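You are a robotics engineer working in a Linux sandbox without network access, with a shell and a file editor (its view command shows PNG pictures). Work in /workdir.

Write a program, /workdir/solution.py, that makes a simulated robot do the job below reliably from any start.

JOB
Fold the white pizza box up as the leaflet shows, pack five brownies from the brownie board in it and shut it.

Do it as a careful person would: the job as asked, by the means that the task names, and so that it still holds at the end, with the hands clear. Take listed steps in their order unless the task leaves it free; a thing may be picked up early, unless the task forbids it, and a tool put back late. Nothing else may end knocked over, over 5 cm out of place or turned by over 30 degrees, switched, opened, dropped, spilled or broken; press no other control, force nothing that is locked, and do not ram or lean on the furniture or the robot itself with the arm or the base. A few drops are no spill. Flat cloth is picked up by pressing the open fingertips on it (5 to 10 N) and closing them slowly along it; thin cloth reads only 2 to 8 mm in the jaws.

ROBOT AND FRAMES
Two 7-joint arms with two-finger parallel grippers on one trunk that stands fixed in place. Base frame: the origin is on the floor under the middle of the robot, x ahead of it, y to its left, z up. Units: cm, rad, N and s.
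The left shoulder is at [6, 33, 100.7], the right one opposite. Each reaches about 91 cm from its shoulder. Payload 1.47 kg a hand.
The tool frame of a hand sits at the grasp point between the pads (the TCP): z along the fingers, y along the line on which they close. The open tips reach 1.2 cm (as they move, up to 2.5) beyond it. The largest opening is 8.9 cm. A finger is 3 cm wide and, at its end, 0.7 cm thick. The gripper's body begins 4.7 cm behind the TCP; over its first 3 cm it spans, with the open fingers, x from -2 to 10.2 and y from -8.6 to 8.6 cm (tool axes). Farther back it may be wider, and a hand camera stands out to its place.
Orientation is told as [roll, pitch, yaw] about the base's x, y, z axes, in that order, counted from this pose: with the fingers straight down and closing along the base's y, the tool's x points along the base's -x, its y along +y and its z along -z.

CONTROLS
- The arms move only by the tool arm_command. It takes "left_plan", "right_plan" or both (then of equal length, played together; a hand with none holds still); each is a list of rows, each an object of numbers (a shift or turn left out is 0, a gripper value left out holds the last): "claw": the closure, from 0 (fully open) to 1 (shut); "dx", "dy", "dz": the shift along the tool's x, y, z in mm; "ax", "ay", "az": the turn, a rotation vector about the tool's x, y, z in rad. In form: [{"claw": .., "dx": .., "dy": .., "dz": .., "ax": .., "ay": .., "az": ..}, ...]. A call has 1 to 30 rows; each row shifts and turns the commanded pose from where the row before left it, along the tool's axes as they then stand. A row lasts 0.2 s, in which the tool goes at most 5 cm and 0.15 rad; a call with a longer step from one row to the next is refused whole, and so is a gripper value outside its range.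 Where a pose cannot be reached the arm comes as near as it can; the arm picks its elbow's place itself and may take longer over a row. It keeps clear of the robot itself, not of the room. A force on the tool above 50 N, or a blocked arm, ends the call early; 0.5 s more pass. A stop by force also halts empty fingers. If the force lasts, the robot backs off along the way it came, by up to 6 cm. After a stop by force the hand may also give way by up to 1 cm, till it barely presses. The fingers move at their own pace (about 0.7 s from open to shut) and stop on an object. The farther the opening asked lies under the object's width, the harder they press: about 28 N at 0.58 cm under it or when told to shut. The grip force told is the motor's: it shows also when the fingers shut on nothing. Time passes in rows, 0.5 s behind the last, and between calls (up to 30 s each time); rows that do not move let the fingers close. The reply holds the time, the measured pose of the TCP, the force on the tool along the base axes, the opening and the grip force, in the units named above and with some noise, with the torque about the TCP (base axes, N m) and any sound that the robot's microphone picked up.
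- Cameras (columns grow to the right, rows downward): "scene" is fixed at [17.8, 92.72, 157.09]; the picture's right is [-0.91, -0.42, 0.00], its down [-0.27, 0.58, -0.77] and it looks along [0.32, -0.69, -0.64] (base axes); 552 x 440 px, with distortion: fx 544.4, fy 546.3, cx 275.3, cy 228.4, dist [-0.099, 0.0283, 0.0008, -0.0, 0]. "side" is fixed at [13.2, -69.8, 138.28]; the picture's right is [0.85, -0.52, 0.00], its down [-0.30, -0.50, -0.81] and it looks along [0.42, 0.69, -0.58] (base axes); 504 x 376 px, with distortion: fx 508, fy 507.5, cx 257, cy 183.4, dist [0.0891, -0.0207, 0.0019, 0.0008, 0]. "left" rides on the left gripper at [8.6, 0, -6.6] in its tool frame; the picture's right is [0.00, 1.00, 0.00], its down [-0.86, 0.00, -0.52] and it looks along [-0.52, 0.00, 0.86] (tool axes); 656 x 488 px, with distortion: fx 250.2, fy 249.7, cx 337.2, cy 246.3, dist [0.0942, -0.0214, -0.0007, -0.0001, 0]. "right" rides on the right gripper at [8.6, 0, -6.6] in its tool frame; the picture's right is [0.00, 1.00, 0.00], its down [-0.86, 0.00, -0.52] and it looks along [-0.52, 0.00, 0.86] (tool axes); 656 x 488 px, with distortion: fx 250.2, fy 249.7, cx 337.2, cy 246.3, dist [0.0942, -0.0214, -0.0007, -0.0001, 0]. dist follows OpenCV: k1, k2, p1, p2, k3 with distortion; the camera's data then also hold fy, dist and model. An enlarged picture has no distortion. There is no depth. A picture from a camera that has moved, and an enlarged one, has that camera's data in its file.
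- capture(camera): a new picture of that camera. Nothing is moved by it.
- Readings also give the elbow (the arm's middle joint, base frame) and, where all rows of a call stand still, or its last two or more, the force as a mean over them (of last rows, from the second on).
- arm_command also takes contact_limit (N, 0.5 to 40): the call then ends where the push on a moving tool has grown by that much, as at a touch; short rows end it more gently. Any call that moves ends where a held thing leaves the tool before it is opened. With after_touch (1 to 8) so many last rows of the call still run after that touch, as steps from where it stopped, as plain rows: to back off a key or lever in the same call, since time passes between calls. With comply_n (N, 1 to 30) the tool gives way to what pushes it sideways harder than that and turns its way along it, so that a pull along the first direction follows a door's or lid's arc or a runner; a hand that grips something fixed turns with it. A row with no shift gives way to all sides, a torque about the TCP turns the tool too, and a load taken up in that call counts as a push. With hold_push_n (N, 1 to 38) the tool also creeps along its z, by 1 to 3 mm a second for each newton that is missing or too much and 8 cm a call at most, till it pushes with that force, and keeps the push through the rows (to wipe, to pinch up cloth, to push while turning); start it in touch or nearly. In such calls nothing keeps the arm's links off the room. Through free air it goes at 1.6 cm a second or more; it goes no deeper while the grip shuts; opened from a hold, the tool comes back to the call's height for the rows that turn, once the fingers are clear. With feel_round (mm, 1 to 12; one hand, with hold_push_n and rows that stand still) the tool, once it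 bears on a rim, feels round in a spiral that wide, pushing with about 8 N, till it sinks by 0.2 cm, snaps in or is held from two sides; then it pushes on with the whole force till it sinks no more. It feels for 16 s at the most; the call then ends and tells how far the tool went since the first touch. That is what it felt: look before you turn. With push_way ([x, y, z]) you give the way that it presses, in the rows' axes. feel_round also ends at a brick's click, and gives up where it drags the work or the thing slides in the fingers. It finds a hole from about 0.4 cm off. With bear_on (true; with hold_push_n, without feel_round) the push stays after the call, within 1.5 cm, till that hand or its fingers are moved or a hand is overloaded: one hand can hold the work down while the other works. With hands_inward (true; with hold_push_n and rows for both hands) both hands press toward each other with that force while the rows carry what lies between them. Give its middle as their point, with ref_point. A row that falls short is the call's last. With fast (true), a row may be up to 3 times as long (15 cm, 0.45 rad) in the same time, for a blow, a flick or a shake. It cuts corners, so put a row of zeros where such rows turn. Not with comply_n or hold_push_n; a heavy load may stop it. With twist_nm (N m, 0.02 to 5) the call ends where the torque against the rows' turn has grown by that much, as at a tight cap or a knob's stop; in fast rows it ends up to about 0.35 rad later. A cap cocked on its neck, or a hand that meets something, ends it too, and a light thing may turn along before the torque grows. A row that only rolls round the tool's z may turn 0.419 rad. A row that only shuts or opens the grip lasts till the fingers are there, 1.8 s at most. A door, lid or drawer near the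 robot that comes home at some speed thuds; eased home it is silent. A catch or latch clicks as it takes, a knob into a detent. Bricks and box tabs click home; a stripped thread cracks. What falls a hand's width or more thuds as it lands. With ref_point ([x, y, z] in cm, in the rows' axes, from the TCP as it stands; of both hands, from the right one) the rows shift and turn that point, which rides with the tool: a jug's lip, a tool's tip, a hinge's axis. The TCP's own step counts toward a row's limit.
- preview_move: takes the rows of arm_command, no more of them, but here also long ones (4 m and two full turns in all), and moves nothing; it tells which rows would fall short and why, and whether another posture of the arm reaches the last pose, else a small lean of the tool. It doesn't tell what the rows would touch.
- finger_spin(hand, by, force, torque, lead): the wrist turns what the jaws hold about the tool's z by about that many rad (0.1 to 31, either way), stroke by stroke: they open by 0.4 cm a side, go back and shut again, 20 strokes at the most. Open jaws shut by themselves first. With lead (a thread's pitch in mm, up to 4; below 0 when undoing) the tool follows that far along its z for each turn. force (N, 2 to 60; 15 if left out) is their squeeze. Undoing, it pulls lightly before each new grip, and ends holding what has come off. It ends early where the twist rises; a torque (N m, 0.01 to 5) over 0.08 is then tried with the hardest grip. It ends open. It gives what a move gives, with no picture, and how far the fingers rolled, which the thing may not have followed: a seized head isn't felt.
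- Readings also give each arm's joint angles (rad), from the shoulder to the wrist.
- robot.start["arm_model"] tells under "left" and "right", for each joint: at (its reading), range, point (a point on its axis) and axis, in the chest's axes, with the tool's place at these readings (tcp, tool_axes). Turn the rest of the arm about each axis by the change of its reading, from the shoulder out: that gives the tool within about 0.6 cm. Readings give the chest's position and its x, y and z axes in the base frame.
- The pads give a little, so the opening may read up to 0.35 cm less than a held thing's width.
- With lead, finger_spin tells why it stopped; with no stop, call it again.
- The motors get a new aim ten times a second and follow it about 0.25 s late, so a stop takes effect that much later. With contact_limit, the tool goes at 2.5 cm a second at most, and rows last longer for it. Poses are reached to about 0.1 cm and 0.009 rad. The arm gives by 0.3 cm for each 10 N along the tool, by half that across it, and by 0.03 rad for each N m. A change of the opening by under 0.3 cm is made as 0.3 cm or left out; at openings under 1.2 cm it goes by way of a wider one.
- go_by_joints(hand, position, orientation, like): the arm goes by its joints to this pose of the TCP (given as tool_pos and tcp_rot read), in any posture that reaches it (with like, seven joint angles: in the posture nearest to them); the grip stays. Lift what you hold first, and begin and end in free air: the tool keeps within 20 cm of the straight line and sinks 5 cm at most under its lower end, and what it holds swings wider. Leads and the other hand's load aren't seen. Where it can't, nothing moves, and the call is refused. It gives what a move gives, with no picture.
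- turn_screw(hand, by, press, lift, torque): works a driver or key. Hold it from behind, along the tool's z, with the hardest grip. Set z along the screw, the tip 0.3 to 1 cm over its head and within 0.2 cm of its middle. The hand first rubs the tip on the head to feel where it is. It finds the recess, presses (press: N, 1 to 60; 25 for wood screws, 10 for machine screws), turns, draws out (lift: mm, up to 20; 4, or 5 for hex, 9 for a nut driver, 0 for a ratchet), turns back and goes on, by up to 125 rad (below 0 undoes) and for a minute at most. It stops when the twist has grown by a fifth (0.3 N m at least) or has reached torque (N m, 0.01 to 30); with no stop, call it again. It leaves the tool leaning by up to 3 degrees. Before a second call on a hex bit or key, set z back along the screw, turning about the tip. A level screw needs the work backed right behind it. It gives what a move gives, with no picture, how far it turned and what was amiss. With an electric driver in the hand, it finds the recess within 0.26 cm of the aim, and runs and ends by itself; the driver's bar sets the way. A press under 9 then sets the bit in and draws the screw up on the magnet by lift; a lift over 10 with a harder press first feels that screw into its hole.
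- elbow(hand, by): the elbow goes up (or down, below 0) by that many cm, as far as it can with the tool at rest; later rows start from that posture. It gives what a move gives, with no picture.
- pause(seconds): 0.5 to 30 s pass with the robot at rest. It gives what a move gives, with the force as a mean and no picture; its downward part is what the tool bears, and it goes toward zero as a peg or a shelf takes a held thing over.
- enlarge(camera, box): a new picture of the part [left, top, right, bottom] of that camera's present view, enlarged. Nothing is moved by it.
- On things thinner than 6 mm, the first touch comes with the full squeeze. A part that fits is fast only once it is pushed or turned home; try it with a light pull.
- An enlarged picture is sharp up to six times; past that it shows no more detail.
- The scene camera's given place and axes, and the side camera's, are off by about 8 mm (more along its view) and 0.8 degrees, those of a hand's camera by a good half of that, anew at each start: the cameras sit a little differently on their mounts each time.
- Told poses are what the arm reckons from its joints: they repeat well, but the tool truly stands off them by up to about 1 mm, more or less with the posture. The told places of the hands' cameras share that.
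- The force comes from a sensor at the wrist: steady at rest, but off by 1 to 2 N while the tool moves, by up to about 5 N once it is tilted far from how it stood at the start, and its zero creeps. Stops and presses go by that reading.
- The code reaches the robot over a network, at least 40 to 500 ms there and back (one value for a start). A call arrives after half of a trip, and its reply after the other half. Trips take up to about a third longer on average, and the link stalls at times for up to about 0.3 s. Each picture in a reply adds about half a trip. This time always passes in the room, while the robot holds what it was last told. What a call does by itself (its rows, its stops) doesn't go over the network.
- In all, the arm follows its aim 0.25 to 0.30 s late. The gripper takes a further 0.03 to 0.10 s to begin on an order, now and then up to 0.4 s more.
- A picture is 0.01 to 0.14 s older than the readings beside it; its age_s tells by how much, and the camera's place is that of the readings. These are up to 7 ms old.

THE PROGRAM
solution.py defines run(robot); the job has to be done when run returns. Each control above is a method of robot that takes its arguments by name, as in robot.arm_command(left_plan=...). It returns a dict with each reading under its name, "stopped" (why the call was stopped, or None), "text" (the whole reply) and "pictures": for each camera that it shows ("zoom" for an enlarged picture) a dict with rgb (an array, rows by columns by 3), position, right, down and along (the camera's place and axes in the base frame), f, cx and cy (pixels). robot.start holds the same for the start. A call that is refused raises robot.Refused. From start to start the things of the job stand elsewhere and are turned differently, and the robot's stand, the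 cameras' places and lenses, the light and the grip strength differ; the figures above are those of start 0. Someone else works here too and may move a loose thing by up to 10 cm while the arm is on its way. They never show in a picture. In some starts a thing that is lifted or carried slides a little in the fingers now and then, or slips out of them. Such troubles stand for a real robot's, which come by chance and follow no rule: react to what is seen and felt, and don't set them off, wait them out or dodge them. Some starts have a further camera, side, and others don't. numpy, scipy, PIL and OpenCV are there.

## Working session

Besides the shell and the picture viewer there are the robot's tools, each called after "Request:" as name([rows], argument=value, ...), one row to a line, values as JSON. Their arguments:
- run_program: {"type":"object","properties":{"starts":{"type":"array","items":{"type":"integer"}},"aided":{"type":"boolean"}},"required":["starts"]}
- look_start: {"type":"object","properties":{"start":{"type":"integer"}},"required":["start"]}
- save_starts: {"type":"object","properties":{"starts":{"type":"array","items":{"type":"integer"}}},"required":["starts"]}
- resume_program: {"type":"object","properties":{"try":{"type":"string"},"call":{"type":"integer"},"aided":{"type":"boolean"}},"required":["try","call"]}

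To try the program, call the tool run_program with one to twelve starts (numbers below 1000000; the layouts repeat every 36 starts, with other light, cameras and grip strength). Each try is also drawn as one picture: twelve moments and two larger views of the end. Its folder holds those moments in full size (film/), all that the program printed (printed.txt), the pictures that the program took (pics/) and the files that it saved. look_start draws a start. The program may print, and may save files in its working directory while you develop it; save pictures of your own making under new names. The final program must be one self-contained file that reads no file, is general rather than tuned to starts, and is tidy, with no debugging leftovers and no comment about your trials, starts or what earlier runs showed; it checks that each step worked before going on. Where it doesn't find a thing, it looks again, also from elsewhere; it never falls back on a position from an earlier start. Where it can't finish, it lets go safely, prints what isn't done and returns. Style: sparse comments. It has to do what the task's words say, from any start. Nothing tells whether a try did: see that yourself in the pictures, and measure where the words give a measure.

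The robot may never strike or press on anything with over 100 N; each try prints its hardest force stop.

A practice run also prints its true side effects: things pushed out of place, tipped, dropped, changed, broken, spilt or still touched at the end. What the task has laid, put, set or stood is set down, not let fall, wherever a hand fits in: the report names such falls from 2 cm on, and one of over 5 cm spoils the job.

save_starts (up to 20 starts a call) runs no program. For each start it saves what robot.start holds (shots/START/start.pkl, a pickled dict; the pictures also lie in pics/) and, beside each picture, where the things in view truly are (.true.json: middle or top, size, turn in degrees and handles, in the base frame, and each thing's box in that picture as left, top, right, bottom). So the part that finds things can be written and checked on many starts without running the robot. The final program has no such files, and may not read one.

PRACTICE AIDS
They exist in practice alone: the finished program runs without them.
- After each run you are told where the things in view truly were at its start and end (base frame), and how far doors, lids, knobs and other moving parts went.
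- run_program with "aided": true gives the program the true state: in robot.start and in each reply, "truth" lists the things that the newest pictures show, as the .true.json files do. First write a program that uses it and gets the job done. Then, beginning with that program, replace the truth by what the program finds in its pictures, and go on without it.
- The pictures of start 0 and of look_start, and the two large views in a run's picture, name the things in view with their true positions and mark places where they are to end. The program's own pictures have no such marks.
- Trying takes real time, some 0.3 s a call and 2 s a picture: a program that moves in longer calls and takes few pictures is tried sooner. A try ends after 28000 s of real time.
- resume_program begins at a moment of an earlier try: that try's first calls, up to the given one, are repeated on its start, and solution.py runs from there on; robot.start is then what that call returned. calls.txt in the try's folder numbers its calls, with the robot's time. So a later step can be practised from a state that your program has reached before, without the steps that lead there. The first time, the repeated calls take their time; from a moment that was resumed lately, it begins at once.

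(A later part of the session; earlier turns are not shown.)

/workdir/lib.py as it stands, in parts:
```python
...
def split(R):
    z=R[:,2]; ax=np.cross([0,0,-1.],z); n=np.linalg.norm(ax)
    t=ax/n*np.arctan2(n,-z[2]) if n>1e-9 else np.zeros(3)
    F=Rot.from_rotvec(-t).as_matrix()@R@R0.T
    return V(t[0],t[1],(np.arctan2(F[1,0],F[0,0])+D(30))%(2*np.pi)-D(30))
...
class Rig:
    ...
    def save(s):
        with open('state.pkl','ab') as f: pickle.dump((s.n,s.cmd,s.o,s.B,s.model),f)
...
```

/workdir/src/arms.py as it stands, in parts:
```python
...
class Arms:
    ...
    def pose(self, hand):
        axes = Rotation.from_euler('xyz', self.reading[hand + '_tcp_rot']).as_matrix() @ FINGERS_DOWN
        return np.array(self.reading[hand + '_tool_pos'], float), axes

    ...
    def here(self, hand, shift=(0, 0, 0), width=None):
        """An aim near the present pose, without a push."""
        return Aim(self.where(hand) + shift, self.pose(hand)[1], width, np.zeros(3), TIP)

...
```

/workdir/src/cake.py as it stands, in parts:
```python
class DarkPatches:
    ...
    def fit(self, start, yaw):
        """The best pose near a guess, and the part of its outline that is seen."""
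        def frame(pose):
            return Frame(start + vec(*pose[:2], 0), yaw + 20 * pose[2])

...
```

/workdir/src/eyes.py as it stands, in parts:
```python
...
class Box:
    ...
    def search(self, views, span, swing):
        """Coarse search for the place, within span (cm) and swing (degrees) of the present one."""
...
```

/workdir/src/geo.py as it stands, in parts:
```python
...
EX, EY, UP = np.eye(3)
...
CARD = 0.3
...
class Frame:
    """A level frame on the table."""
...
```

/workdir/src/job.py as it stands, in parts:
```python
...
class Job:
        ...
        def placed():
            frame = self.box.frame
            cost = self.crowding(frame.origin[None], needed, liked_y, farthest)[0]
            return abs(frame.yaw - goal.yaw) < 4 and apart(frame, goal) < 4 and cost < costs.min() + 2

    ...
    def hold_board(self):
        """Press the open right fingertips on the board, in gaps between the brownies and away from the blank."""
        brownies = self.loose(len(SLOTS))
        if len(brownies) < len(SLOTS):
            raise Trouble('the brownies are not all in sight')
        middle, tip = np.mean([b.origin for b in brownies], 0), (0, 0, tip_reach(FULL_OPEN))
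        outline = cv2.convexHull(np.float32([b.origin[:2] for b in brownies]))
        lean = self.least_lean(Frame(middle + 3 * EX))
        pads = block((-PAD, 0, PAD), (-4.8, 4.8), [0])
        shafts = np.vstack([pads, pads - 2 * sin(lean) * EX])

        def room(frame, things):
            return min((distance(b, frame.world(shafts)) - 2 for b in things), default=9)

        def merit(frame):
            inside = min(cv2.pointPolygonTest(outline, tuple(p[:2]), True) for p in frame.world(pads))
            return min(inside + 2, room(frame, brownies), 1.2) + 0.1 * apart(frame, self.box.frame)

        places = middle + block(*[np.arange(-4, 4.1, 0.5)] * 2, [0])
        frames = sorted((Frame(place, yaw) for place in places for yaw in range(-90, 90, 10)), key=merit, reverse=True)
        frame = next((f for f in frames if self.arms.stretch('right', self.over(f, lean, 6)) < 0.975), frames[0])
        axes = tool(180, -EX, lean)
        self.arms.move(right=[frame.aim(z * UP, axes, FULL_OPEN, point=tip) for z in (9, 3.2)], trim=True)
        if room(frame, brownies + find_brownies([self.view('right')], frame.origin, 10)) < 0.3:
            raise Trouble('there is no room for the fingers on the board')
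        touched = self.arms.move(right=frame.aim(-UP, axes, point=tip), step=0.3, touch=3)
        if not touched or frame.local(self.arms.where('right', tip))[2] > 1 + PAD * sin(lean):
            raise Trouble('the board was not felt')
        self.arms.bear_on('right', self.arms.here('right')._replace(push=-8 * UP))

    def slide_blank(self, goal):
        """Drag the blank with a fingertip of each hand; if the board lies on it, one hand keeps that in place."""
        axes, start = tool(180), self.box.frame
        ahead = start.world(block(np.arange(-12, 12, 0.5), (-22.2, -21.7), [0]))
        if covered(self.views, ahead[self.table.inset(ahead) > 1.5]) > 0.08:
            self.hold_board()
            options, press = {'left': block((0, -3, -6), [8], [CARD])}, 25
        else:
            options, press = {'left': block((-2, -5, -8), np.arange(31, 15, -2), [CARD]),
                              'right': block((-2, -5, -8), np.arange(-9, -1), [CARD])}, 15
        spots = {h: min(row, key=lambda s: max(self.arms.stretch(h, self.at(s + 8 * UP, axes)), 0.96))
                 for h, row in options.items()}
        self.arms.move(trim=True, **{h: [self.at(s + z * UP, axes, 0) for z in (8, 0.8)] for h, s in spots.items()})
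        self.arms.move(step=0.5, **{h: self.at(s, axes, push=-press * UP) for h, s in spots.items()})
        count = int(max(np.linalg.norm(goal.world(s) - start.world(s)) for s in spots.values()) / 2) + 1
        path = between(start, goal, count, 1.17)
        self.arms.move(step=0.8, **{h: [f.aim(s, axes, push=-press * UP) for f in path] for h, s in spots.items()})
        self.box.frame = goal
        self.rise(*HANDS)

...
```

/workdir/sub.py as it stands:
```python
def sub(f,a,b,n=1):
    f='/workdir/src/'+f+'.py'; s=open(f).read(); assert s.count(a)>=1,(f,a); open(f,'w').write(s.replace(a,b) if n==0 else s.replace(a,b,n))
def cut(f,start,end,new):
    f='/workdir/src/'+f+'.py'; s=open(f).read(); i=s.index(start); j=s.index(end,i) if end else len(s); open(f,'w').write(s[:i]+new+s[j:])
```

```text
truly, parts that move: white pizza box left back ear turns from 90 (shut) to 0 (open) degrees: -0 at the start, -12.8 to 156.9 on the way, 89.6 at the end; white pizza box back wall turns from 90 (shut) to 0 (open) degrees: -0.1 at the start, -0.2 to 90.5 on the way, 89.7 at the end; white pizza box left side turns from 90 (shut) to 0 (open) degrees: -0 at the start, -0 to 140.7 on the way, 89.4 at the end; white pizza box left lid wing turns from 90 (shut) to 0 (open) degrees: 0 at the start, 0 to 156.6 on the way, 91.5 at the end; white pizza box lid turns from 90 (shut) to 0 (open) degrees: 0.1 at the start, -1.2 to 92.4 on the way, 92.4 at the end; white pizza box right back ear turns from 90 (shut) to 0 (open) degrees: -0 at the start, -8.1 to 154.7 on the way, 89.6 at the end; white pizza box right side turns from 90 (shut) to 0 (open) degrees: -0 at the start, -0 to 138.5 on the way, 90 at the end; white pizza box left front ear turns from 90 (shut) to 0 (open)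 degrees: 0 at the start, -12.8 to 148.9 on the way, 89.6 at the end
The box is folded, holds five brownies and is shut.

start 142: the program ran to its end; ended at 300 s after 161 calls; force stops 0; side effects: none; picture: runs/104_start142/film.png
truly, at the start (base frame, cm): white pizza box middle [62.3, 1.8, 74.2], turned 10.0 degrees; brownie middle [63.8, -35.6, 75.9], turned 86.0 degrees; white pizza box inside top [62.2, 1.9, 74.3], turned 10.0 degrees; brownie middle [72.3, -35.7, 75.9], turned 87.0 degrees; brownie middle [72.4, -28.3, 75.9], turned 95.0 degrees; brownie middle [55.4, -31.8, 75.9], turned 89.0 degrees; brownie middle [63.9, -28.2, 75.9], turned 92.0 degrees; white pizza box left side middle [50.7, -0.3, 74.2], turned to -0.0 degrees (shut 90.0, open 0.0); white pizza box left back ear middle [48.6, 11.7, 74.2], turned to -0.0 degrees (shut 90.0, open 0.0); white pizza box left front ear middle [52.9, -12.4, 74.2], turned to 0.0 degrees (shut 90.0, open 0.0); white pizza box left lid wing middle [47.5, 23.8, 74.1], turned to 0.0 degrees (shut 90.0, open 0.0); white pizza box back wall middle [60.1, 13.8, 74.2], turned to -0.1 degrees (shut 90.0, open 0.0); brownie board middle [63.9, -31.9, 74.5], turned 89.0 degrees; white pizza box front wall middle [64.4, -10.3, 74.2], turned to 0.0 degrees (shut 90.0, open 0.0); white pizza box lid middle [58.1, 25.3, 74.1], turned to 0.1 degrees (shut 90.0, open 0.0); white pizza box wall top middle [64.9, -13.1, 74.2], turned to 0.0 degrees (shut 90.0, open 0.0)
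truly, at the end (base frame, cm): white pizza box middle [54.9, 9.3, 74.2], turned -1.0 degrees; brownie middle [63.8, -35.6, 75.9], turned 86.0 degrees; white pizza box inside top [54.9, 9.5, 74.3], turned -1.0 degrees; brownie middle [72.3, -35.7, 75.9], turned 87.0 degrees; brownie middle [72.4, -28.3, 75.9], turned 95.0 degrees; brownie middle [55.4, -31.8, 75.9], turned 89.0 degrees; brownie middle [63.9, -28.2, 75.9], turned 92.0 degrees; white pizza box wall top middle [54.7, -0.1, 79.3], turned to 81.7 degrees (shut 90.0, open 0.0); white pizza box front wall middle [54.7, -0.4, 76.7], turned to 89.5 degrees (shut 90.0, open 0.0); white pizza box right front ear middle [60.9, -0.2, 76.7], turned to 89.6 degrees (shut 90.0, open 0.0); white pizza box inner wall middle [54.7, 0.3, 76.8], turned to 97.4 degrees (shut 90.0, open 0.0); white pizza box right back ear middle [64.4, 21.3, 76.7], turned to -0.8 degrees (shut 90.0, open 0.0); white pizza box back wall middle [55.1, 21.5, 74.1], turned to -0.0 degrees (shut 90.0, open 0.0); white pizza box left front ear middle [48.4, 0.1, 76.8], turned to 89.6 degrees (shut 90.0, open 0.0); white pizza box lid middle [55.4, 33.2, 74.1], turned to -0.0 degrees (shut 90.0, open 0.0); white pizza box left back ear middle [45.9, 21.7, 76.7], turned to -0.5 degrees (shut 90.0, open 0.0)
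truly, parts that move: white pizza box left side turns from 90 (shut) to 0 (open) degrees: -0 at the start, -0 to 141.7 on the way, 88.8 at the end; white pizza box left back ear turns from 90 (shut) to 0 (open) degrees: -0 at the start, -14.7 to -0 on the way, -0.5 at the end; white pizza box left front ear turns from 90 (shut) to 0 (open) degrees: 0 at the start, -14.7 to 147 on the way, 89.6 at the end; white pizza box left lid wing turns from 90 (shut) to 0 (open) degrees: 0 at the start, 0 to 0.1 on the way, 0.1 at the end; white pizza box back wall turns from 90 (shut) to 0 (open) degrees: -0.1 at the start, -0.7 to -0 on the way, -0 at the end; white pizza box front wall turns from 90 (shut) to 0 (open) degrees: 0 at the start, 0 to 90.6 on the way, 89.5 at the end; white pizza box lid turns from 90 (shut) to 0 (open) degrees: 0.1 at the start, 0 to 0.2 on the way, -0 at the end; white pizza box wall top turns from 90 (shut) to 0 (open) degrees: 0 at the start, 0 to 97 on the way, 81.7 at the end
Stopped: could not lock the front wall. Not done: front wall up and locked, make room for the lid, back ears in, flap up, near wing up, far wing up, back wall up, pack five brownies, shut the lid

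start 143: the program ran to its end; ended at 697 s after 358 calls; force stops 0; side effects: none; picture: runs/104_start143/film.png
truly, at the start (base frame, cm): white pizza box middle [56.2, 2.2, 74.2], turned 3.0 degrees; brownie middle [59.6, -35.5, 75.9], turned -72.0 degrees; white pizza box inside top [56.2, 2.4, 74.3], turned 3.0 degrees; brownie middle [50.3, -34.7, 75.9], turned -75.0 degrees; brownie middle [42.3, -37.4, 75.9], turned -74.0 degrees; brownie middle [52.7, -41.7, 75.9], turned -69.0 degrees; brownie middle [44.6, -44.4, 75.9], turned -66.0 degrees; white pizza box left side middle [44.5, 1.6, 74.2], turned to -0.0 degrees (shut 90.0, open 0.0); white pizza box left back ear middle [43.8, 13.7, 74.2], turned to -0.0 degrees (shut 90.0, open 0.0); white pizza box left front ear middle [45.2, -10.7, 74.2], turned to 0.0 degrees (shut 90.0, open 0.0); white pizza box back wall middle [55.5, 14.4, 74.2], turned to -0.1 degrees (shut 90.0, open 0.0); white pizza box front wall middle [56.9, -10.0, 74.2], turned to 0.0 degrees (shut 90.0, open 0.0); white pizza box wall top middle [57.0, -12.9, 74.2], turned to 0.0 degrees (shut 90.0, open 0.0); brownie board middle [51.5, -38.2, 74.5], turned -72.0 degrees; white pizza box inner wall middle [57.2, -15.7, 74.1], turned to 0.0 degrees (shut 90.0, open 0.0); white pizza box right side middle [67.9, 2.9, 74.2], turned to -0.0 degrees (shut 90.0, open 0.0)
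truly, at the end (base frame, cm): white pizza box middle [51.2, 0.8, 74.1], turned 0.0 degrees; brownie middle [55.9, 4.6, 75.2], turned -90.0 degrees; white pizza box inside top [51.2, 0.9, 74.3], turned 0.0 degrees; brownie middle [56.1, -2.2, 75.2], turned -90.0 degrees; brownie middle [51.0, 1.2, 75.2], turned -90.0 degrees; brownie middle [46.2, 4.6, 75.2], turned -90.0 degrees; brownie middle [46.1, -2.3, 75.2], turned -90.0 degrees; white pizza box wall top middle [51.1, -8.6, 79.3], turned to 81.5 degrees (shut 90.0, open 0.0); white pizza box front wall middle [51.1, -8.9, 76.7], turned to 89.5 degrees (shut 90.0, open 0.0); white pizza box inner wall middle [51.1, -8.2, 76.8], turned to 97.6 degrees (shut 90.0, open 0.0); white pizza box right front ear middle [57.4, -8.6, 76.7], turned to 89.6 degrees (shut 90.0, open 0.0); white pizza box lid flap middle [51.1, -7.8, 76.5], turned to 87.8 degrees (shut 90.0, open 0.0); white pizza box back wall middle [51.2, 10.5, 76.7], turned to 89.7 degrees (shut 90.0, open 0.0); white pizza box right back ear middle [57.5, 10.1, 76.7], turned to 90.2 degrees (shut 90.0, open 0.0); white pizza box left front ear middle [44.9, -8.5, 76.7], turned to 89.6 degrees (shut 90.0, open 0.0); white pizza box left back ear middle [44.9, 10.2, 76.7], turned to 89.6 degrees (shut 90.0, open 0.0)
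truly, parts that move: white pizza box left side turns from 90 (shut) to 0 (open) degrees: -0 at the start, -0 to 140.9 on the way, 89.4 at the end; white pizza box left back ear turns from 90 (shut) to 0 (open) degrees: -0 at the start, -13.2 to 155.6 on the way, 89.6 at the end; white pizza box left front ear turns from 90 (shut) to 0 (open) degrees: 0 at the start, -13.2 to 147.8 on the way, 89.6 at the end; white pizza box back wall turns from 90 (shut) to 0 (open) degrees: -0.1 at the start, -0.3 to 90.5 on the way, 89.7 at the end; white pizza box front wall turns from 90 (shut) to 0 (open) degrees: 0 at the start, -0.1 to 90.7 on the way, 89.5 at the end; white pizza box wall top turns from 90 (shut) to 0 (open) degrees: 0 at the start, 0 to 97.2 on the way, 81.5 at the end; white pizza box inner wall turns from 90 (shut) to 0 (open) degrees: 0 at the start, -0.3 to 108.5 on the way, 97.6 at the end; white pizza box right side turns from 90 (shut) to 0 (open) degrees: -0 at the start, -0 to 138.9 on the way, 89.7 at the end
The box is folded, holds five brownies and is shut.

start 144: the program ran to its end; ended at 164 s after 85 calls; force stops 0; side effects: none; picture: runs/104_start144/film.png
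truly, at the start (base frame, cm): white pizza box middle [52.9, -4.7, 74.2], turned -4.0 degrees; brownie middle [63.2, -29.9, 76.1], turned 69.0 degrees; white pizza box inside top [53.0, -4.6, 74.3], turned -4.0 degrees; brownie middle [52.3, -32.7, 76.1], turned 60.0 degrees; brownie middle [46.3, -25.8, 76.2], turned 64.0 degrees; brownie middle [59.9, -36.5, 76.0], turned 62.0 degrees; brownie middle [55.5, -26.2, 76.2], turned 67.0 degrees; white pizza box left back ear middle [42.2, 8.2, 74.1], turned to 0.0 degrees (shut 90.0, open 0.0); white pizza box back wall middle [53.8, 7.4, 74.1], turned to 0.0 degrees (shut 90.0, open 0.0); white pizza box left side middle [41.3, -3.9, 74.2], turned to -0.0 degrees (shut 90.0, open 0.0); white pizza box left lid wing middle [44.0, 20.2, 74.1], turned to 0.0 degrees (shut 90.0, open 0.0); white pizza box lid middle [54.7, 19.1, 74.1], turned to 0.0 degrees (shut 90.0, open 0.0); brownie board middle [53.9, -29.4, 74.7], turned 64.0 degrees; white pizza box right back ear middle [65.5, 6.5, 74.1], turned to 0.0 degrees (shut 90.0, open 0.0); white pizza box right side middle [64.6, -5.6, 74.2], turned to 0.0 degrees (shut 90.0, open 0.0); white pizza box left front ear middle [40.4, -16.1, 74.2], turned to -0.0 degrees (shut 90.0, open 0.0)
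truly, at the end (base frame, cm): white pizza box middle [52.3, -3.7, 74.2], turned -3.0 degrees; brownie middle [63.0, -29.0, 76.1], turned 70.0 degrees; white pizza box inside top [52.3, -3.5, 74.3], turned -3.0 degrees; brownie middle [52.1, -31.9, 76.1], turned 61.0 degrees; brownie middle [46.1, -25.0, 76.2], turned 64.0 degrees; brownie middle [59.8, -35.6, 76.0], turned 61.0 degrees; brownie middle [55.3, -25.4, 76.2], turned 67.0 degrees; white pizza box left side middle [40.6, -3.1, 74.2], turned to 0.0 degrees (shut 90.0, open 0.0); white pizza box left lid wing middle [42.9, 21.1, 74.1], turned to -0.0 degrees (shut 90.0, open 0.0); white pizza box lid flap middle [54.2, 31.4, 74.2], turned to 0.0 degrees (shut 90.0, open 0.0); white pizza box lid middle [53.6, 20.2, 74.2], turned to 0.0 degrees (shut 90.0, open 0.0); white pizza box front wall middle [51.7, -15.9, 74.2], turned to 0.0 degrees (shut 90.0, open 0.0); white pizza box left front ear middle [40.0, -15.3, 74.2], turned to 0.0 degrees (shut 90.0, open 0.0); white pizza box wall top middle [51.5, -18.8, 74.2], turned to -0.0 degrees (shut 90.0, open 0.0); white pizza box back wall middle [53.0, 8.5, 74.2], turned to -0.0 degrees (shut 90.0, open 0.0); white pizza box left back ear middle [41.3, 9.1, 74.2], turned to 0.0 degrees (shut 90.0, open 0.0)
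truly, parts that move: white pizza box left back ear turns from 90 (shut) to 0 (open) degrees: 0 at the start, 0 to 0 on the way, 0 at the end; white pizza box back wall turns from 90 (shut) to 0 (open) degrees: 0 at the start, 0 to 0 on the way, -0 at the end; white pizza box left side turns from 90 (shut) to 0 (open) degrees: -0 at the start, -0 to -0 on the way, 0 at the end; white pizza box left lid wing turns from 90 (shut) to 0 (open) degrees: 0 at the start, -0.1 to 0 on the way, -0 at the end; white pizza box lid turns from 90 (shut) to 0 (open) degrees: 0 at the start, 0 to 0 on the way, 0 at the end; white pizza box right back ear turns from 90 (shut) to 0 (open) degrees: 0 at the start, 0 to 0 on the way, 0 at the end; white pizza box right side turns from 90 (shut) to 0 (open) degrees: 0 at the start, 0 to 0 on the way, 0 at the end; white pizza box left front ear turns from 90 (shut) to 0 (open) degrees: -0 at the start, -0 to -0 on the way, 0 at the end
Stopped: could not move the box to a free place. Not done: lay it out, near side up, far side up, near front ear in, far front ear in, edge of the front up, front wall up and locked, make room for the lid, back ears in, flap up, near wing up, far wing up, back wall up, pack five brownies, shut the lid

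start 145: the program ran to its end; ended at 629 s after 370 calls; force stops 0; side effects: none; picture: runs/104_start145/film.png
truly, at the start (base frame, cm): white pizza box middle [55.5, 6.8, 74.1], turned 14.0 degrees; brownie middle [61.2, -23.8, 75.9], turned -80.0 degrees; white pizza box inside top [55.4, 7.0, 74.3], turned 14.0 degrees; brownie middle [70.3, -25.4, 75.9], turned -77.0 degrees; brownie middle [54.6, -32.9, 75.9], turned -71.0 degrees; brownie middle [62.9, -31.0, 75.9], turned -74.0 degrees; brownie middle [52.9, -25.7, 75.9], turned -79.0 degrees; brownie board middle [62.0, -27.4, 74.5], turned -77.0 degrees; white pizza box left side middle [44.1, 4.0, 74.1], turned to 0.0 degrees (shut 90.0, open 0.0); white pizza box left front ear middle [47.0, -7.9, 74.1], turned to -0.0 degrees (shut 90.0, open 0.0); white pizza box left back ear middle [41.2, 15.9, 74.1], turned to 0.0 degrees (shut 90.0, open 0.0); white pizza box inner wall middle [59.7, -10.7, 74.1], turned to 0.0 degrees (shut 90.0, open 0.0); white pizza box wall top middle [59.0, -7.9, 74.1], turned to -0.0 degrees (shut 90.0, open 0.0); white pizza box front wall middle [58.3, -5.1, 74.1], turned to -0.0 degrees (shut 90.0, open 0.0); white pizza box back wall middle [52.6, 18.7, 74.1], turned to -0.0 degrees (shut 90.0, open 0.0); white pizza box left lid wing middle [39.3, 27.9, 74.1], turned to 0.0 degrees (shut 90.0, open 0.0)
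truly, at the end (base frame, cm): white pizza box middle [49.0, 1.0, 74.1], turned -1.0 degrees; brownie middle [54.0, 4.8, 75.2], turned -90.0 degrees; white pizza box inside top [49.0, 1.2, 74.3], turned -1.0 degrees; brownie middle [53.8, -2.0, 75.2], turned -90.0 degrees; brownie middle [48.8, 1.5, 75.2], turned -90.0 degrees; brownie middle [43.7, 4.9, 75.2], turned -90.0 degrees; brownie middle [43.9, -2.0, 75.2], turned -90.0 degrees; white pizza box wall top middle [48.9, -8.3, 79.3], turned to 82.2 degrees (shut 90.0, open 0.0); white pizza box front wall middle [48.9, -8.7, 76.7], turned to 89.5 degrees (shut 90.0, open 0.0); white pizza box inner wall middle [48.9, -7.9, 76.8], turned to 97.0 degrees (shut 90.0, open 0.0); white pizza box right front ear middle [55.2, -8.4, 76.7], turned to 89.6 degrees (shut 90.0, open 0.0); white pizza box lid flap middle [48.9, -7.6, 76.5], turned to 88.1 degrees (shut 90.0, open 0.0); white pizza box back wall middle [49.1, 10.7, 76.7], turned to 89.9 degrees (shut 90.0, open 0.0); white pizza box right back ear middle [55.4, 10.3, 76.7], turned to 89.6 degrees (shut 90.0, open 0.0); white pizza box left front ear middle [42.7, -8.3, 76.7], turned to 89.6 degrees (shut 90.0, open 0.0); white pizza box left back ear middle [42.8, 10.4, 76.7], turned to 89.6 degrees (shut 90.0, open 0.0)
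truly, parts that move: white pizza box left side turns from 90 (shut) to 0 (open) degrees: 0 at the start, 0 to 141.9 on the way, 89.4 at the end; white pizza box left front ear turns from 90 (shut) to 0 (open) degrees: -0 at the start, -15.4 to 149.2 on the way, 89.6 at the end; white pizza box left back ear turns from 90 (shut) to 0 (open) degrees: 0 at the start, -15.3 to 155.8 on the way, 89.6 at the end; white pizza box inner wall turns from 90 (shut) to 0 (open) degrees: 0 at the start, -0.2 to 107.9 on the way, 97 at the end; white pizza box wall top turns from 90 (shut) to 0 (open) degrees: -0 at the start, -0 to 96.8 on the way, 82.2 at the end; white pizza box front wall turns from 90 (shut) to 0 (open) degrees: -0 at the start, -0 to 90.6 on the way, 89.5 at the end; white pizza box back wall turns from 90 (shut) to 0 (open) degrees: -0 at the start, -0.5 to 90.5 on the way, 89.9 at the end; white pizza box left lid wing turns from 90 (shut) to 0 (open) degrees: 0 at the start, 0 to 157.7 on the way, 91.8 at the end
The box is folded, holds five brownies and is shut.

start 146: the program ran to its end; ended at 74 s after 40 calls; force stops 0; side effects: none; picture: runs/104_start146/film.png
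truly, at the start (base frame, cm): white pizza box middle [59.1, -8.1, 74.2], turned -6.0 degrees; brownie middle [77.0, -35.7, 76.1], turned 65.0 degrees; white pizza box inside top [59.2, -7.9, 74.3], turned -6.0 degrees; brownie middle [69.7, -31.4, 76.1], turned 62.0 degrees; brownie middle [65.9, -37.7, 76.1], turned 56.0 degrees; brownie middle [60.5, -30.3, 76.2], turned 59.0 degrees; brownie middle [73.2, -42.1, 76.0], turned 57.0 degrees; white pizza box left back ear middle [48.7, 5.2, 74.2], turned to -0.0 degrees (shut 90.0, open 0.0); white pizza box left side middle [47.5, -7.0, 74.2], turned to -0.0 degrees (shut 90.0, open 0.0); white pizza box back wall middle [60.3, 4.1, 74.2], turned to 0.0 degrees (shut 90.0, open 0.0); white pizza box left lid wing middle [50.8, 17.1, 74.2], turned to -0.0 degrees (shut 90.0, open 0.0); white pizza box inner wall middle [57.4, -26.0, 74.2], turned to -0.0 degrees (shut 90.0, open 0.0); white pizza box left front ear middle [46.3, -19.2, 74.2], turned to -0.0 degrees (shut 90.0, open 0.0); white pizza box wall top middle [57.7, -23.1, 74.2], turned to -0.0 degrees (shut 90.0, open 0.0); white pizza box lid middle [61.5, 15.7, 74.2], turned to 0.0 degrees (shut 90.0, open 0.0); brownie board middle [67.8, -34.5, 74.7], turned 59.0 degrees
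truly, at the end (base frame, cm): white pizza box middle [59.0, -7.7, 74.2], turned -5.0 degrees; brownie middle [76.9, -35.4, 76.1], turned 64.0 degrees; white pizza box inside top [59.0, -7.6, 74.3], turned -5.0 degrees; brownie middle [69.6, -31.1, 76.2], turned 62.0 degrees; brownie middle [65.8, -37.4, 76.1], turned 55.0 degrees; brownie middle [60.4, -29.9, 76.2], turned 59.0 degrees; brownie middle [73.1, -41.8, 76.0], turned 57.0 degrees; white pizza box left side middle [47.4, -6.6, 74.2], turned to 0.0 degrees (shut 90.0, open 0.0); white pizza box left lid wing middle [50.6, 17.4, 74.2], turned to -0.0 degrees (shut 90.0, open 0.0); white pizza box lid flap middle [62.3, 27.3, 74.2], turned to 0.0 degrees (shut 90.0, open 0.0); white pizza box left back ear middle [48.5, 5.5, 74.2], turned to 0.0 degrees (shut 90.0, open 0.0); white pizza box back wall middle [60.2, 4.4, 74.2], turned to -0.0 degrees (shut 90.0, open 0.0); white pizza box lid middle [61.3, 16.1, 74.2], turned to 0.0 degrees (shut 90.0, open 0.0); white pizza box left front ear middle [46.2, -18.8, 74.2], turned to 0.0 degrees (shut 90.0, open 0.0); white pizza box front wall middle [57.9, -19.9, 74.2], turned to 0.0 degrees (shut 90.0, open 0.0); white pizza box wall top middle [57.6, -22.8, 74.2], turned to -0.0 degrees (shut 90.0, open 0.0)
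truly, parts that move: white pizza box left back ear turns from 90 (shut) to 0 (open) degrees: -0 at the start, -0 to -0 on the way, 0 at the end; white pizza box left side turns from 90 (shut) to 0 (open) degrees: -0 at the start, -0 to -0 on the way, 0 at the end; white pizza box back wall turns from 90 (shut) to 0 (open) degrees: 0 at the start, 0 to 0 on the way, -0 at the end; white pizza box left lid wing turns from 90 (shut) to 0 (open) degrees: -0 at the start, -0 to -0 on the way, -0 at the end; white pizza box inner wall turns from 90 (shut) to 0 (open) degrees: -0 at the start, -0 to -0 on the way, -0 at the end; white pizza box left front ear turns from 90 (shut) to 0 (open) degrees: -0 at the start, -0 to -0 on the way, 0 at the end; white pizza box wall top turns from 90 (shut) to 0 (open) degrees: -0 at the start, -0 to -0 on the way, -0 at the end; white pizza box lid turns from 90 (shut) to 0 (open) degrees: 0 at the start, 0 to 0 on the way, 0 at the end
Stopped: the box was lost from sight. Not done: lay it out, near side up, far side up, near front ear in, far front ear in, edge of the front up, front wall up and locked, make room for the lid, back ears in, flap up, near wing up, far wing up, back wall up, pack five brownies, shut the lid

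start 147: the program ran to its end; ended at 725 s after 388 calls; force stops 0; side effects: none; picture: runs/104_start147/film.png
truly, at the start (base frame, cm): white pizza box middle [52.8, 1.7, 74.2], turned -10.0 degrees; brownie middle [59.4, -22.2, 76.1], turned 103.0 degrees; white pizza box inside top [52.9, 1.9, 74.3], turned -10.0 degrees; brownie middle [67.8, -20.6, 76.1], turned 106.0 degrees; brownie middle [60.8, -29.4, 76.0], turned 97.0 degrees; brownie middle [69.2, -27.8, 76.0], turned 99.0 degrees; brownie middle [51.8, -27.4, 76.1], turned 101.0 degrees; brownie board middle [60.1, -25.8, 74.7], turned 101.0 degrees; white pizza box left side middle [41.3, 3.7, 74.2], turned to -0.0 degrees (shut 90.0, open 0.0); white pizza box inner wall middle [49.7, -16.0, 74.2], turned to -0.0 degrees (shut 90.0, open 0.0); white pizza box left front ear middle [39.2, -8.3, 74.2], turned to -0.0 degrees (shut 90.0, open 0.0); white pizza box wall top middle [50.2, -13.2, 74.2], turned to -0.0 degrees (shut 90.0, open 0.0); white pizza box left back ear middle [43.4, 15.7, 74.2], turned to 0.0 degrees (shut 90.0, open 0.0); white pizza box right front ear middle [62.2, -12.4, 74.2], turned to 0.0 degrees (shut 90.0, open 0.0); white pizza box front wall middle [50.7, -10.3, 74.2], turned to 0.0 degrees (shut 90.0, open 0.0); white pizza box back wall middle [55.0, 13.7, 74.2], turned to 0.0 degrees (shut 90.0, open 0.0)
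truly, at the end (base frame, cm): white pizza box middle [49.4, 0.9, 74.1], turned 0.0 degrees; brownie middle [54.5, 4.7, 75.2], turned 90.0 degrees; white pizza box inside top [49.4, 1.1, 74.3], turned 0.0 degrees; brownie middle [54.4, -1.9, 75.2], turned 90.0 degrees; brownie middle [49.4, 1.4, 75.2], turned 90.0 degrees; brownie middle [44.3, 4.7, 75.2], turned 90.0 degrees; brownie middle [44.5, -2.2, 75.2], turned 90.0 degrees; white pizza box wall top middle [49.4, -8.4, 79.3], turned to 81.9 degrees (shut 90.0, open 0.0); white pizza box front wall middle [49.4, -8.7, 76.7], turned to 89.5 degrees (shut 90.0, open 0.0); white pizza box right front ear middle [55.6, -8.4, 76.7], turned to 89.6 degrees (shut 90.0, open 0.0); white pizza box inner wall middle [49.4, -8.0, 76.8], turned to 97.2 degrees (shut 90.0, open 0.0); white pizza box lid flap middle [49.4, -7.7, 76.5], turned to 87.8 degrees (shut 90.0, open 0.0); white pizza box back wall middle [49.4, 10.6, 76.7], turned to 89.7 degrees (shut 90.0, open 0.0); white pizza box right back ear middle [55.7, 10.2, 76.7], turned to 90.4 degrees (shut 90.0, open 0.0); white pizza box left front ear middle [43.2, -8.4, 76.7], turned to 89.6 degrees (shut 90.0, open 0.0); white pizza box left back ear middle [43.1, 10.3, 76.7], turned to 89.6 degrees (shut 90.0, open 0.0)
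truly, parts that move: white pizza box left side turns from 90 (shut) to 0 (open) degrees: -0 at the start, -0 to 140.9 on the way, 89.4 at the end; white pizza box inner wall turns from 90 (shut) to 0 (open) degrees: -0 at the start, -0.3 to 109 on the way, 97.2 at the end; white pizza box left front ear turns from 90 (shut) to 0 (open) degrees: -0 at the start, -13 to 147 on the way, 89.6 at the end; white pizza box wall top turns from 90 (shut) to 0 (open) degrees: -0 at the start, -0 to 97.2 on the way, 81.9 at the end; white pizza box left back ear turns from 90 (shut) to 0 (open) degrees: 0 at the start, -13 to 154.1 on the way, 89.6 at the end; white pizza box right front ear turns from 90 (shut) to 0 (open) degrees: 0 at the start, -8.5 to 149.3 on the way, 89.6 at the end; white pizza box front wall turns from 90 (shut) to 0 (open) degrees: 0 at the start, 0 to 90.6 on the way, 89.5 at the end; white pizza box back wall turns from 90 (shut) to 0 (open) degrees: 0 at the start, -0.7 to 90.5 on the way, 89.7 at the end
The box is folded, holds five brownies and is shut.
```

```bash
cd /workdir
python3 - <<'EOF'
from PIL import Image, ImageDraw
import glob
o=Image.new('RGB',(3*520,2*390))
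for k,(s,i) in enumerate(((138,0),(138,-3),(138,-1),(144,-1),(146,-1),(146,-2))):
    f=sorted(glob.glob(f'runs/104_start{s}/pics/*_right.png'))[i if i else 3]
    im=Image.open(f).convert('RGB').resize((520,387)); ImageDraw.Draw(im).text((5,5),f'{s} '+f.split('/')[-1],fill=(255,255,0)); o.paste(im,(520*(k%3),390*(k//3)))
o.save('/tmp/a.png')
EOF
sed -n 118,161p runs/104_start142/calls.txt | awk '{printf "%s:%s:%s ",$1,$2,substr($4,1,3)}'; echo; grep -h -B1 "click" runs/090_start1*/log.txt | grep click | cut -c1-130
```

```text
118:223.7:arm 119:225.6:arm 120:227.4:arm 121:229.3:arm 122:230.1:arm 123:231.4:arm 124:232.7:arm 125:238.5:arm 126:240.8:arm 127:242.4:arm 128:243.5:arm 129:244.5:arm 130:245.7:arm 131:246.7:arm 132:248.7:arm 133:250.0:arm 134:251.2:arm 135:254.5:arm 136:254.8:cap 137:255.0:cap 138:258.0:arm 139:259.4:arm 140:263.9:arm 141:266.1:arm 142:267.8:arm 143:269.0:arm 144:270.3:arm 145:271.5:arm 146:275.5:arm 147:275.6:cap 148:275.9:cap 149:278.8:arm 150:280.7:arm 151:284.3:arm 152:287.3:arm 153:288.9:arm 154:291.0:arm 155:292.2:arm 156:293.5:arm 157:296.7:arm 158:296.8:cap 159:297.1:cap 160:299.3:arm 161:300.4:arm 
[146] 278 l(-6.87 -9.35 5.44) F(-1 3 38) w0.00   heard: click, click
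[144] 260 l(-6.95 -9.30 5.46) F(-2 2 28) w0.00   heard: click, click
[131] 236 l(-6.98 -9.39 5.67) F(-3 3 31) w0.00   heard: click, click
[135] 249 l(-6.82 -9.37 5.59) F(-2 2 29) w0.00   heard: click, click
[132] 255 l(-6.84 -9.41 5.57) F(-3 3 29) w0.00   heard: click, click
[126] 231 l(-6.94 -9.36 5.69) F(-4 2 26) w0.00   heard: click, click
[164] 291 l(-6.95 -9.36 5.62) F(-3 2 29) w0.00   heard: click, click
[150] 290 l(-6.93 -9.29 5.39) F(-1 3 38) w0.00   heard: click, click
[150] 336 l(-6.86 -9.28 5.50) F(-2 3 29) w0.00   heard: click, click
[130] 238 l(-6.85 -9.24 5.43) F(-2 3 31) w0.00   heard: click, click
[135] 247 l(-6.85 -9.33 5.54) F(-4 3 38) w0.00   heard: click, click
[144] 303 l(-6.93 -9.31 5.47) F(-2 2 36) w0.00   heard: click, click
```

View /tmp/a.png

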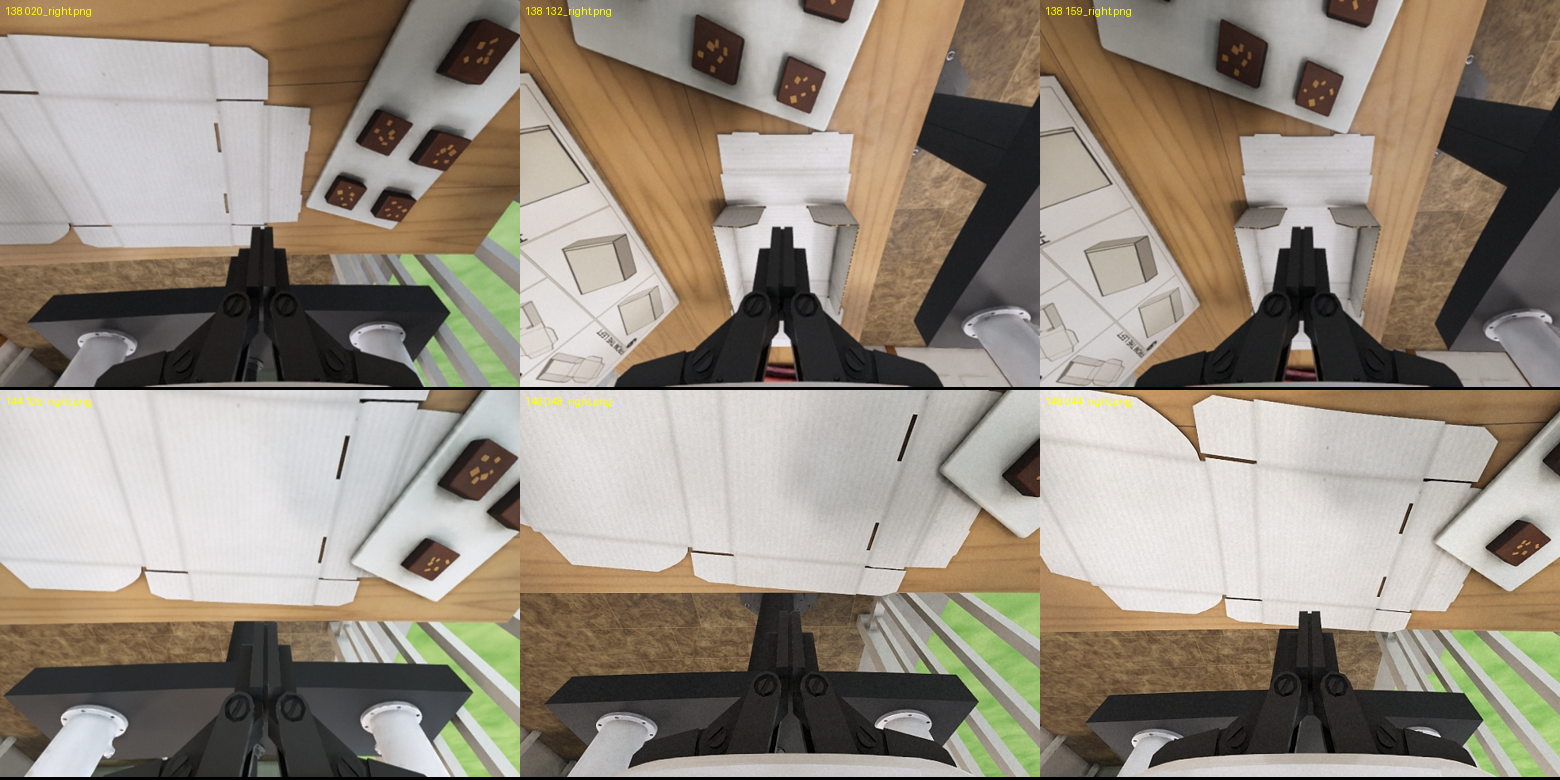

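```bash
cd /workdir
cat src/table.py; sed -n '/^class Box/,$p' src/eyes.py
```

```text
def wood_at(view, points):
    """Which points a view shows, which of them as bare wood, and how warm their colour is."""
    pixels = view.project(points)
    shown = ~view.at(view.hidden, pixels)
    r, g, b = np.moveaxis(view.at(cv2.GaussianBlur(view.colour, (0, 0), 1.0), pixels), -1, 0)
    brown = shown & (r > 0.33 * view.light) & (r - b > 0.3 * r) & (g > 0.62 * r) & (g < 0.92 * r)
    return shown, brown, brown * np.minimum((r - b) / view.light, 0.4)


def covered(views, points):
    """The part of some points of the table that something lies on."""
    shown, brown, _ = np.any([wood_at(view, points) for view in views], 0)
    return (shown & ~brown).sum() / max(shown.sum(), 1)


class TableTop:
    """The table's near edge, and the room between the things on it, on a 0.5 cm grid."""
    X, Y = np.arange(15, 110, 0.5), np.arange(-65, 75, 0.5)

    def __init__(self, views, box):
        self.cells = block(self.X, self.Y, [box.frame.origin[2]]).reshape(len(self.X), len(self.Y), 3)
        local = box.frame.local(self.cells)
        blank = ndimage.binary_dilation(np.any([panel.covers(local) for panel in PANELS.values()], 0), iterations=3)
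        seen, wood, warmth = np.sum([wood_at(view, self.cells) for view in views], 0) * ~blank
        self.point, self.yaw = self.near_edge(warmth, seen)
        taken = (seen > 0) & ~ndimage.binary_closing(wood > 0) & (self.inset(self.cells) > 1.5)
        taken = ndimage.binary_closing(ndimage.binary_opening(taken, iterations=2), iterations=6)
        self.room_grid = ndimage.distance_transform_edt(~taken) / 2

    def near_edge(self, warmth, seen):
        """The line across which the most wood begins."""
        best, depth, along = -np.inf, 8, np.arange(-50, 60, 1.0)
        for angle in np.arange(-12, 12.1, 1):
            axes = turn(UP, angle)
            points = block(self.X[:100], along, [0]).reshape(100, len(along), 3) @ axes.T
            sums, counts = (ndimage.uniform_filter1d(self.read(grid, points), depth, 0) for grid in (warmth, seen))
            known = (counts[depth:] > 0.4) & (counts[:-depth] > 0.4)
            means = sums / np.maximum(counts, 0.4)
            score = ((means[depth:] - means[:-depth]) * known).sum(1)
            if score.max() > best:
                best, edge = score.max(), (axes @ (self.X[score.argmax() + depth // 2] - 0.25, 0, 0), angle)
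        if best < 3:
            raise GiveUp('the edge of the table was not found')
        return edge

    def read(self, grid, points):
        where = [(points[..., 0] - self.X[0]) * 2, (points[..., 1] - self.Y[0]) * 2]
        return ndimage.map_coordinates(grid, where, order=1, mode='nearest')

    def inset(self, points):
        return (points - self.point) @ vec(cos(self.yaw), sin(self.yaw), 0)

    def room(self, points):
        return self.read(self.room_grid, points)
class Box:
    """What is known of the box: where its base lies and how far each crease is folded."""

    def __init__(self, frame):
        self.frame, self.angles = frame, dict.fromkeys(CREASES, 0.0)

    def agreement(self, views, angles=None, panel='base'):
        """Numbers of outline points of a panel and what hangs on it that are seen, and looked for."""
        placed = folded(self.frame, angles or self.angles)
        wanted = [k for k, name in enumerate(PANELS) if panel in lineage(name)]
        seen = total = 0
        for view in views:
            outline = Outline(view, placed)
            offset, clear = outline.measure(view, 2)
            mine = np.isin(outline.owner, wanted)
            seen += (clear * np.exp(-0.5 * (offset / 1.6) ** 2))[mine].sum()
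            total += mine.sum()
        return seen, total

    def scan(self, views, name, low, high, *alike):
        """Seek a crease's angle between low and high; the alike ones are given the same."""
        def score(angles):
            seen, total = self.agreement(views, angles)
            return seen - 0.3 * total

        self.angles = max(({**self.angles, **dict.fromkeys((name, *alike), float(angle))}
                           for angle in range(low, high + 1, 3)), key=score)

    def search(self, views, span, swing):
        """Coarse search for the place, within span (cm) and swing (degrees) of the present one."""
        shifts = np.arange(-span, span + 0.1, 1.25)
        shifts = block(shifts, shifts, [0])
        placed, probes = folded(self.frame, self.angles), []
        for view in views:
            blind, view.hidden = view.hidden, np.zeros_like(view.hidden)
            outline = Outline(view, placed)
            view.hidden = blind
            points, across = (a[outline.free][::2] for a in (outline.points, outline.across))
            inner = points - 1.2 * across
            outer = points + 1.2 * across
            sign = np.where(view.hidden, 0, np.where(view.card, 1, -1))
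            for spots, weight, on_box in ((inner, 1.0, True), (outer, -0.7, False)):
                spots = spots[(first_hit(placed, view.place, spots) >= 0) == on_box]
                probes.append((view, weight * sign, self.frame.local(spots)))
        best = -np.inf
        origin, yaw = self.frame.origin, self.frame.yaw
        for angle in np.arange(-swing, swing + 0.1, 4):
            frame = Frame(origin, yaw + angle)
            score = sum(view.at(sign, view.project(frame.world(spots) + shifts[:, None])).sum(1)
                        for view, sign, spots in probes)
            if score.max() > best:
                best, self.frame = score.max(), Frame(origin + shifts[score.argmax()], frame.yaw)

    def fit(self, views, reaches=(10, 7, 5, 3, 2, 2), height=False, mounts=()):
        """Fit place, yaw and creases to the edges seen; if asked, the table's height and camera mounts too."""
        loose = [name for name in CREASES if self.angles[name]]
        first = 4 + len(loose)
        spread = np.r_[3, 3, 3 if height else 1e-4, 0.2, [0.08] * len(loose),
                       np.tile([0.4] * 3 + [0.008] * 3, len(mounts))]
        moved = np.r_[np.zeros(first), np.ravel(mounts)]
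        for reach in reaches:
            placed = folded(self.frame, self.angles)
            normal, target = np.diag(spread ** -2.0), -moved / spread ** 2
            for view in views:
                outline = Outline(view, placed)
                points = outline.points
                slopes = np.zeros((len(points), len(spread)))
                for k, motion in enumerate((EX, EY, UP, np.cross(UP, points - self.frame.origin))):
                    slopes[:, k] = outline.slope(view, motion)
                for k, name in enumerate(loose, 4):
                    (axes, shift), panel = placed[name], PANELS[name]
                    hung = np.array([name in lineage(other) for other in PANELS])[outline.owner]
                    motion = np.cross(axes @ np.cross(panel.out, UP), points - shift - axes @ panel.crease)
                    slopes[:, k] = outline.slope(view, motion) * hung
                for m, mount in enumerate(mounts):
                    if mount is view.mount:
                        for k, axis in enumerate(view.axes.T, first + 6 * m):
                            slopes[:, k] = outline.slope(view, -axis)
                            slopes[:, k + 3] = outline.slope(view, -np.cross(axis, points - view.place))
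                offset, clear = outline.measure(view, reach)
                weight = clear ** 2 * np.where(outline.free, 1, 0.4) / (1 + (offset / (0.5 * reach)) ** 2) ** 2
                normal += (slopes.T * weight) @ slopes
                target += slopes.T @ (weight * offset)
            step = np.linalg.solve(normal, target)
            moved += step
            self.frame = Frame(self.frame.origin + step[:3], self.frame.yaw + np.degrees(step[3]))
            for k, name in enumerate(loose, 4):
                self.angles[name] += np.degrees(step[k])
            for m, mount in enumerate(mounts):
                mount += step[first + 6 * m:][:6]

    def follow(self, views, creases=()):
        """Update from new views; False if they don't show the box. creases: (name, lowest, highest) to be sought."""
        frame, angles, fits = self.frame, self.angles, []
        for shift in (0 * EX, EX, -EX, EY, -EY, None):
            self.frame, self.angles = frame, dict(angles)
            if shift is None:
                self.search(views, 12, 32)
            else:
                self.frame = Frame(frame.origin + shift, frame.yaw)
            self.fit(views)
            for crease in creases:
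                self.scan(views, *crease)
            self.fit(views, (4, 3, 2, 2))
            seen, total = self.agreement(views)
            fits.append((seen / max(total, 40), self.frame, self.angles))
            if fits[-1][0] > 0.78:
                break
        part, *best = max(fits, key=lambda fit: fit[0])
        self.frame, self.angles = best if part > 0.5 else (frame, angles)
        return part > 0.5

    def white(self, view):
        """The card's colour in a view, or None if too little of it shows."""
        outline = Outline(view, folded(self.frame, self.angles))
        pixels = view.project(outline.points - 0.7 * outline.across)
        colours = view.at(view.rgb, pixels)[view.at(view.card, pixels)]
        return np.median(colours, 0) if len(colours) > 30 else None
```

```bash
cd /workdir && python3 - <<'EOF'
from sub import *
cut('eyes',"        for shift in (0 * EX, EX, -EX, EY, -EY, None):","            self.fit(views)\n            for crease",'''        nearby = [(shift, 0) for shift in (0 * EX, EX, -EX, EY, -EY)]
        for shift, span in nearby + [(0, 12), (0, 25)]:
            if span > 12 and max(fit[0] for fit in fits) > 0.6:
                break
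            self.frame, self.angles = Frame(frame.origin + shift, frame.yaw), dict(angles)
            if span:
                self.search(views, span, 8 + 2 * span)
''')
sub('job',"self.arms.here('right')._replace(push=-8 * UP))","self.arms.here('right')._replace(push=-5 * UP))")
sub('job',"[8], [CARD])}, 25","[8], [CARD])}, 32")
EOF
./M last=7
```

```text
Tue Dec 29 15:27:56 2026
```

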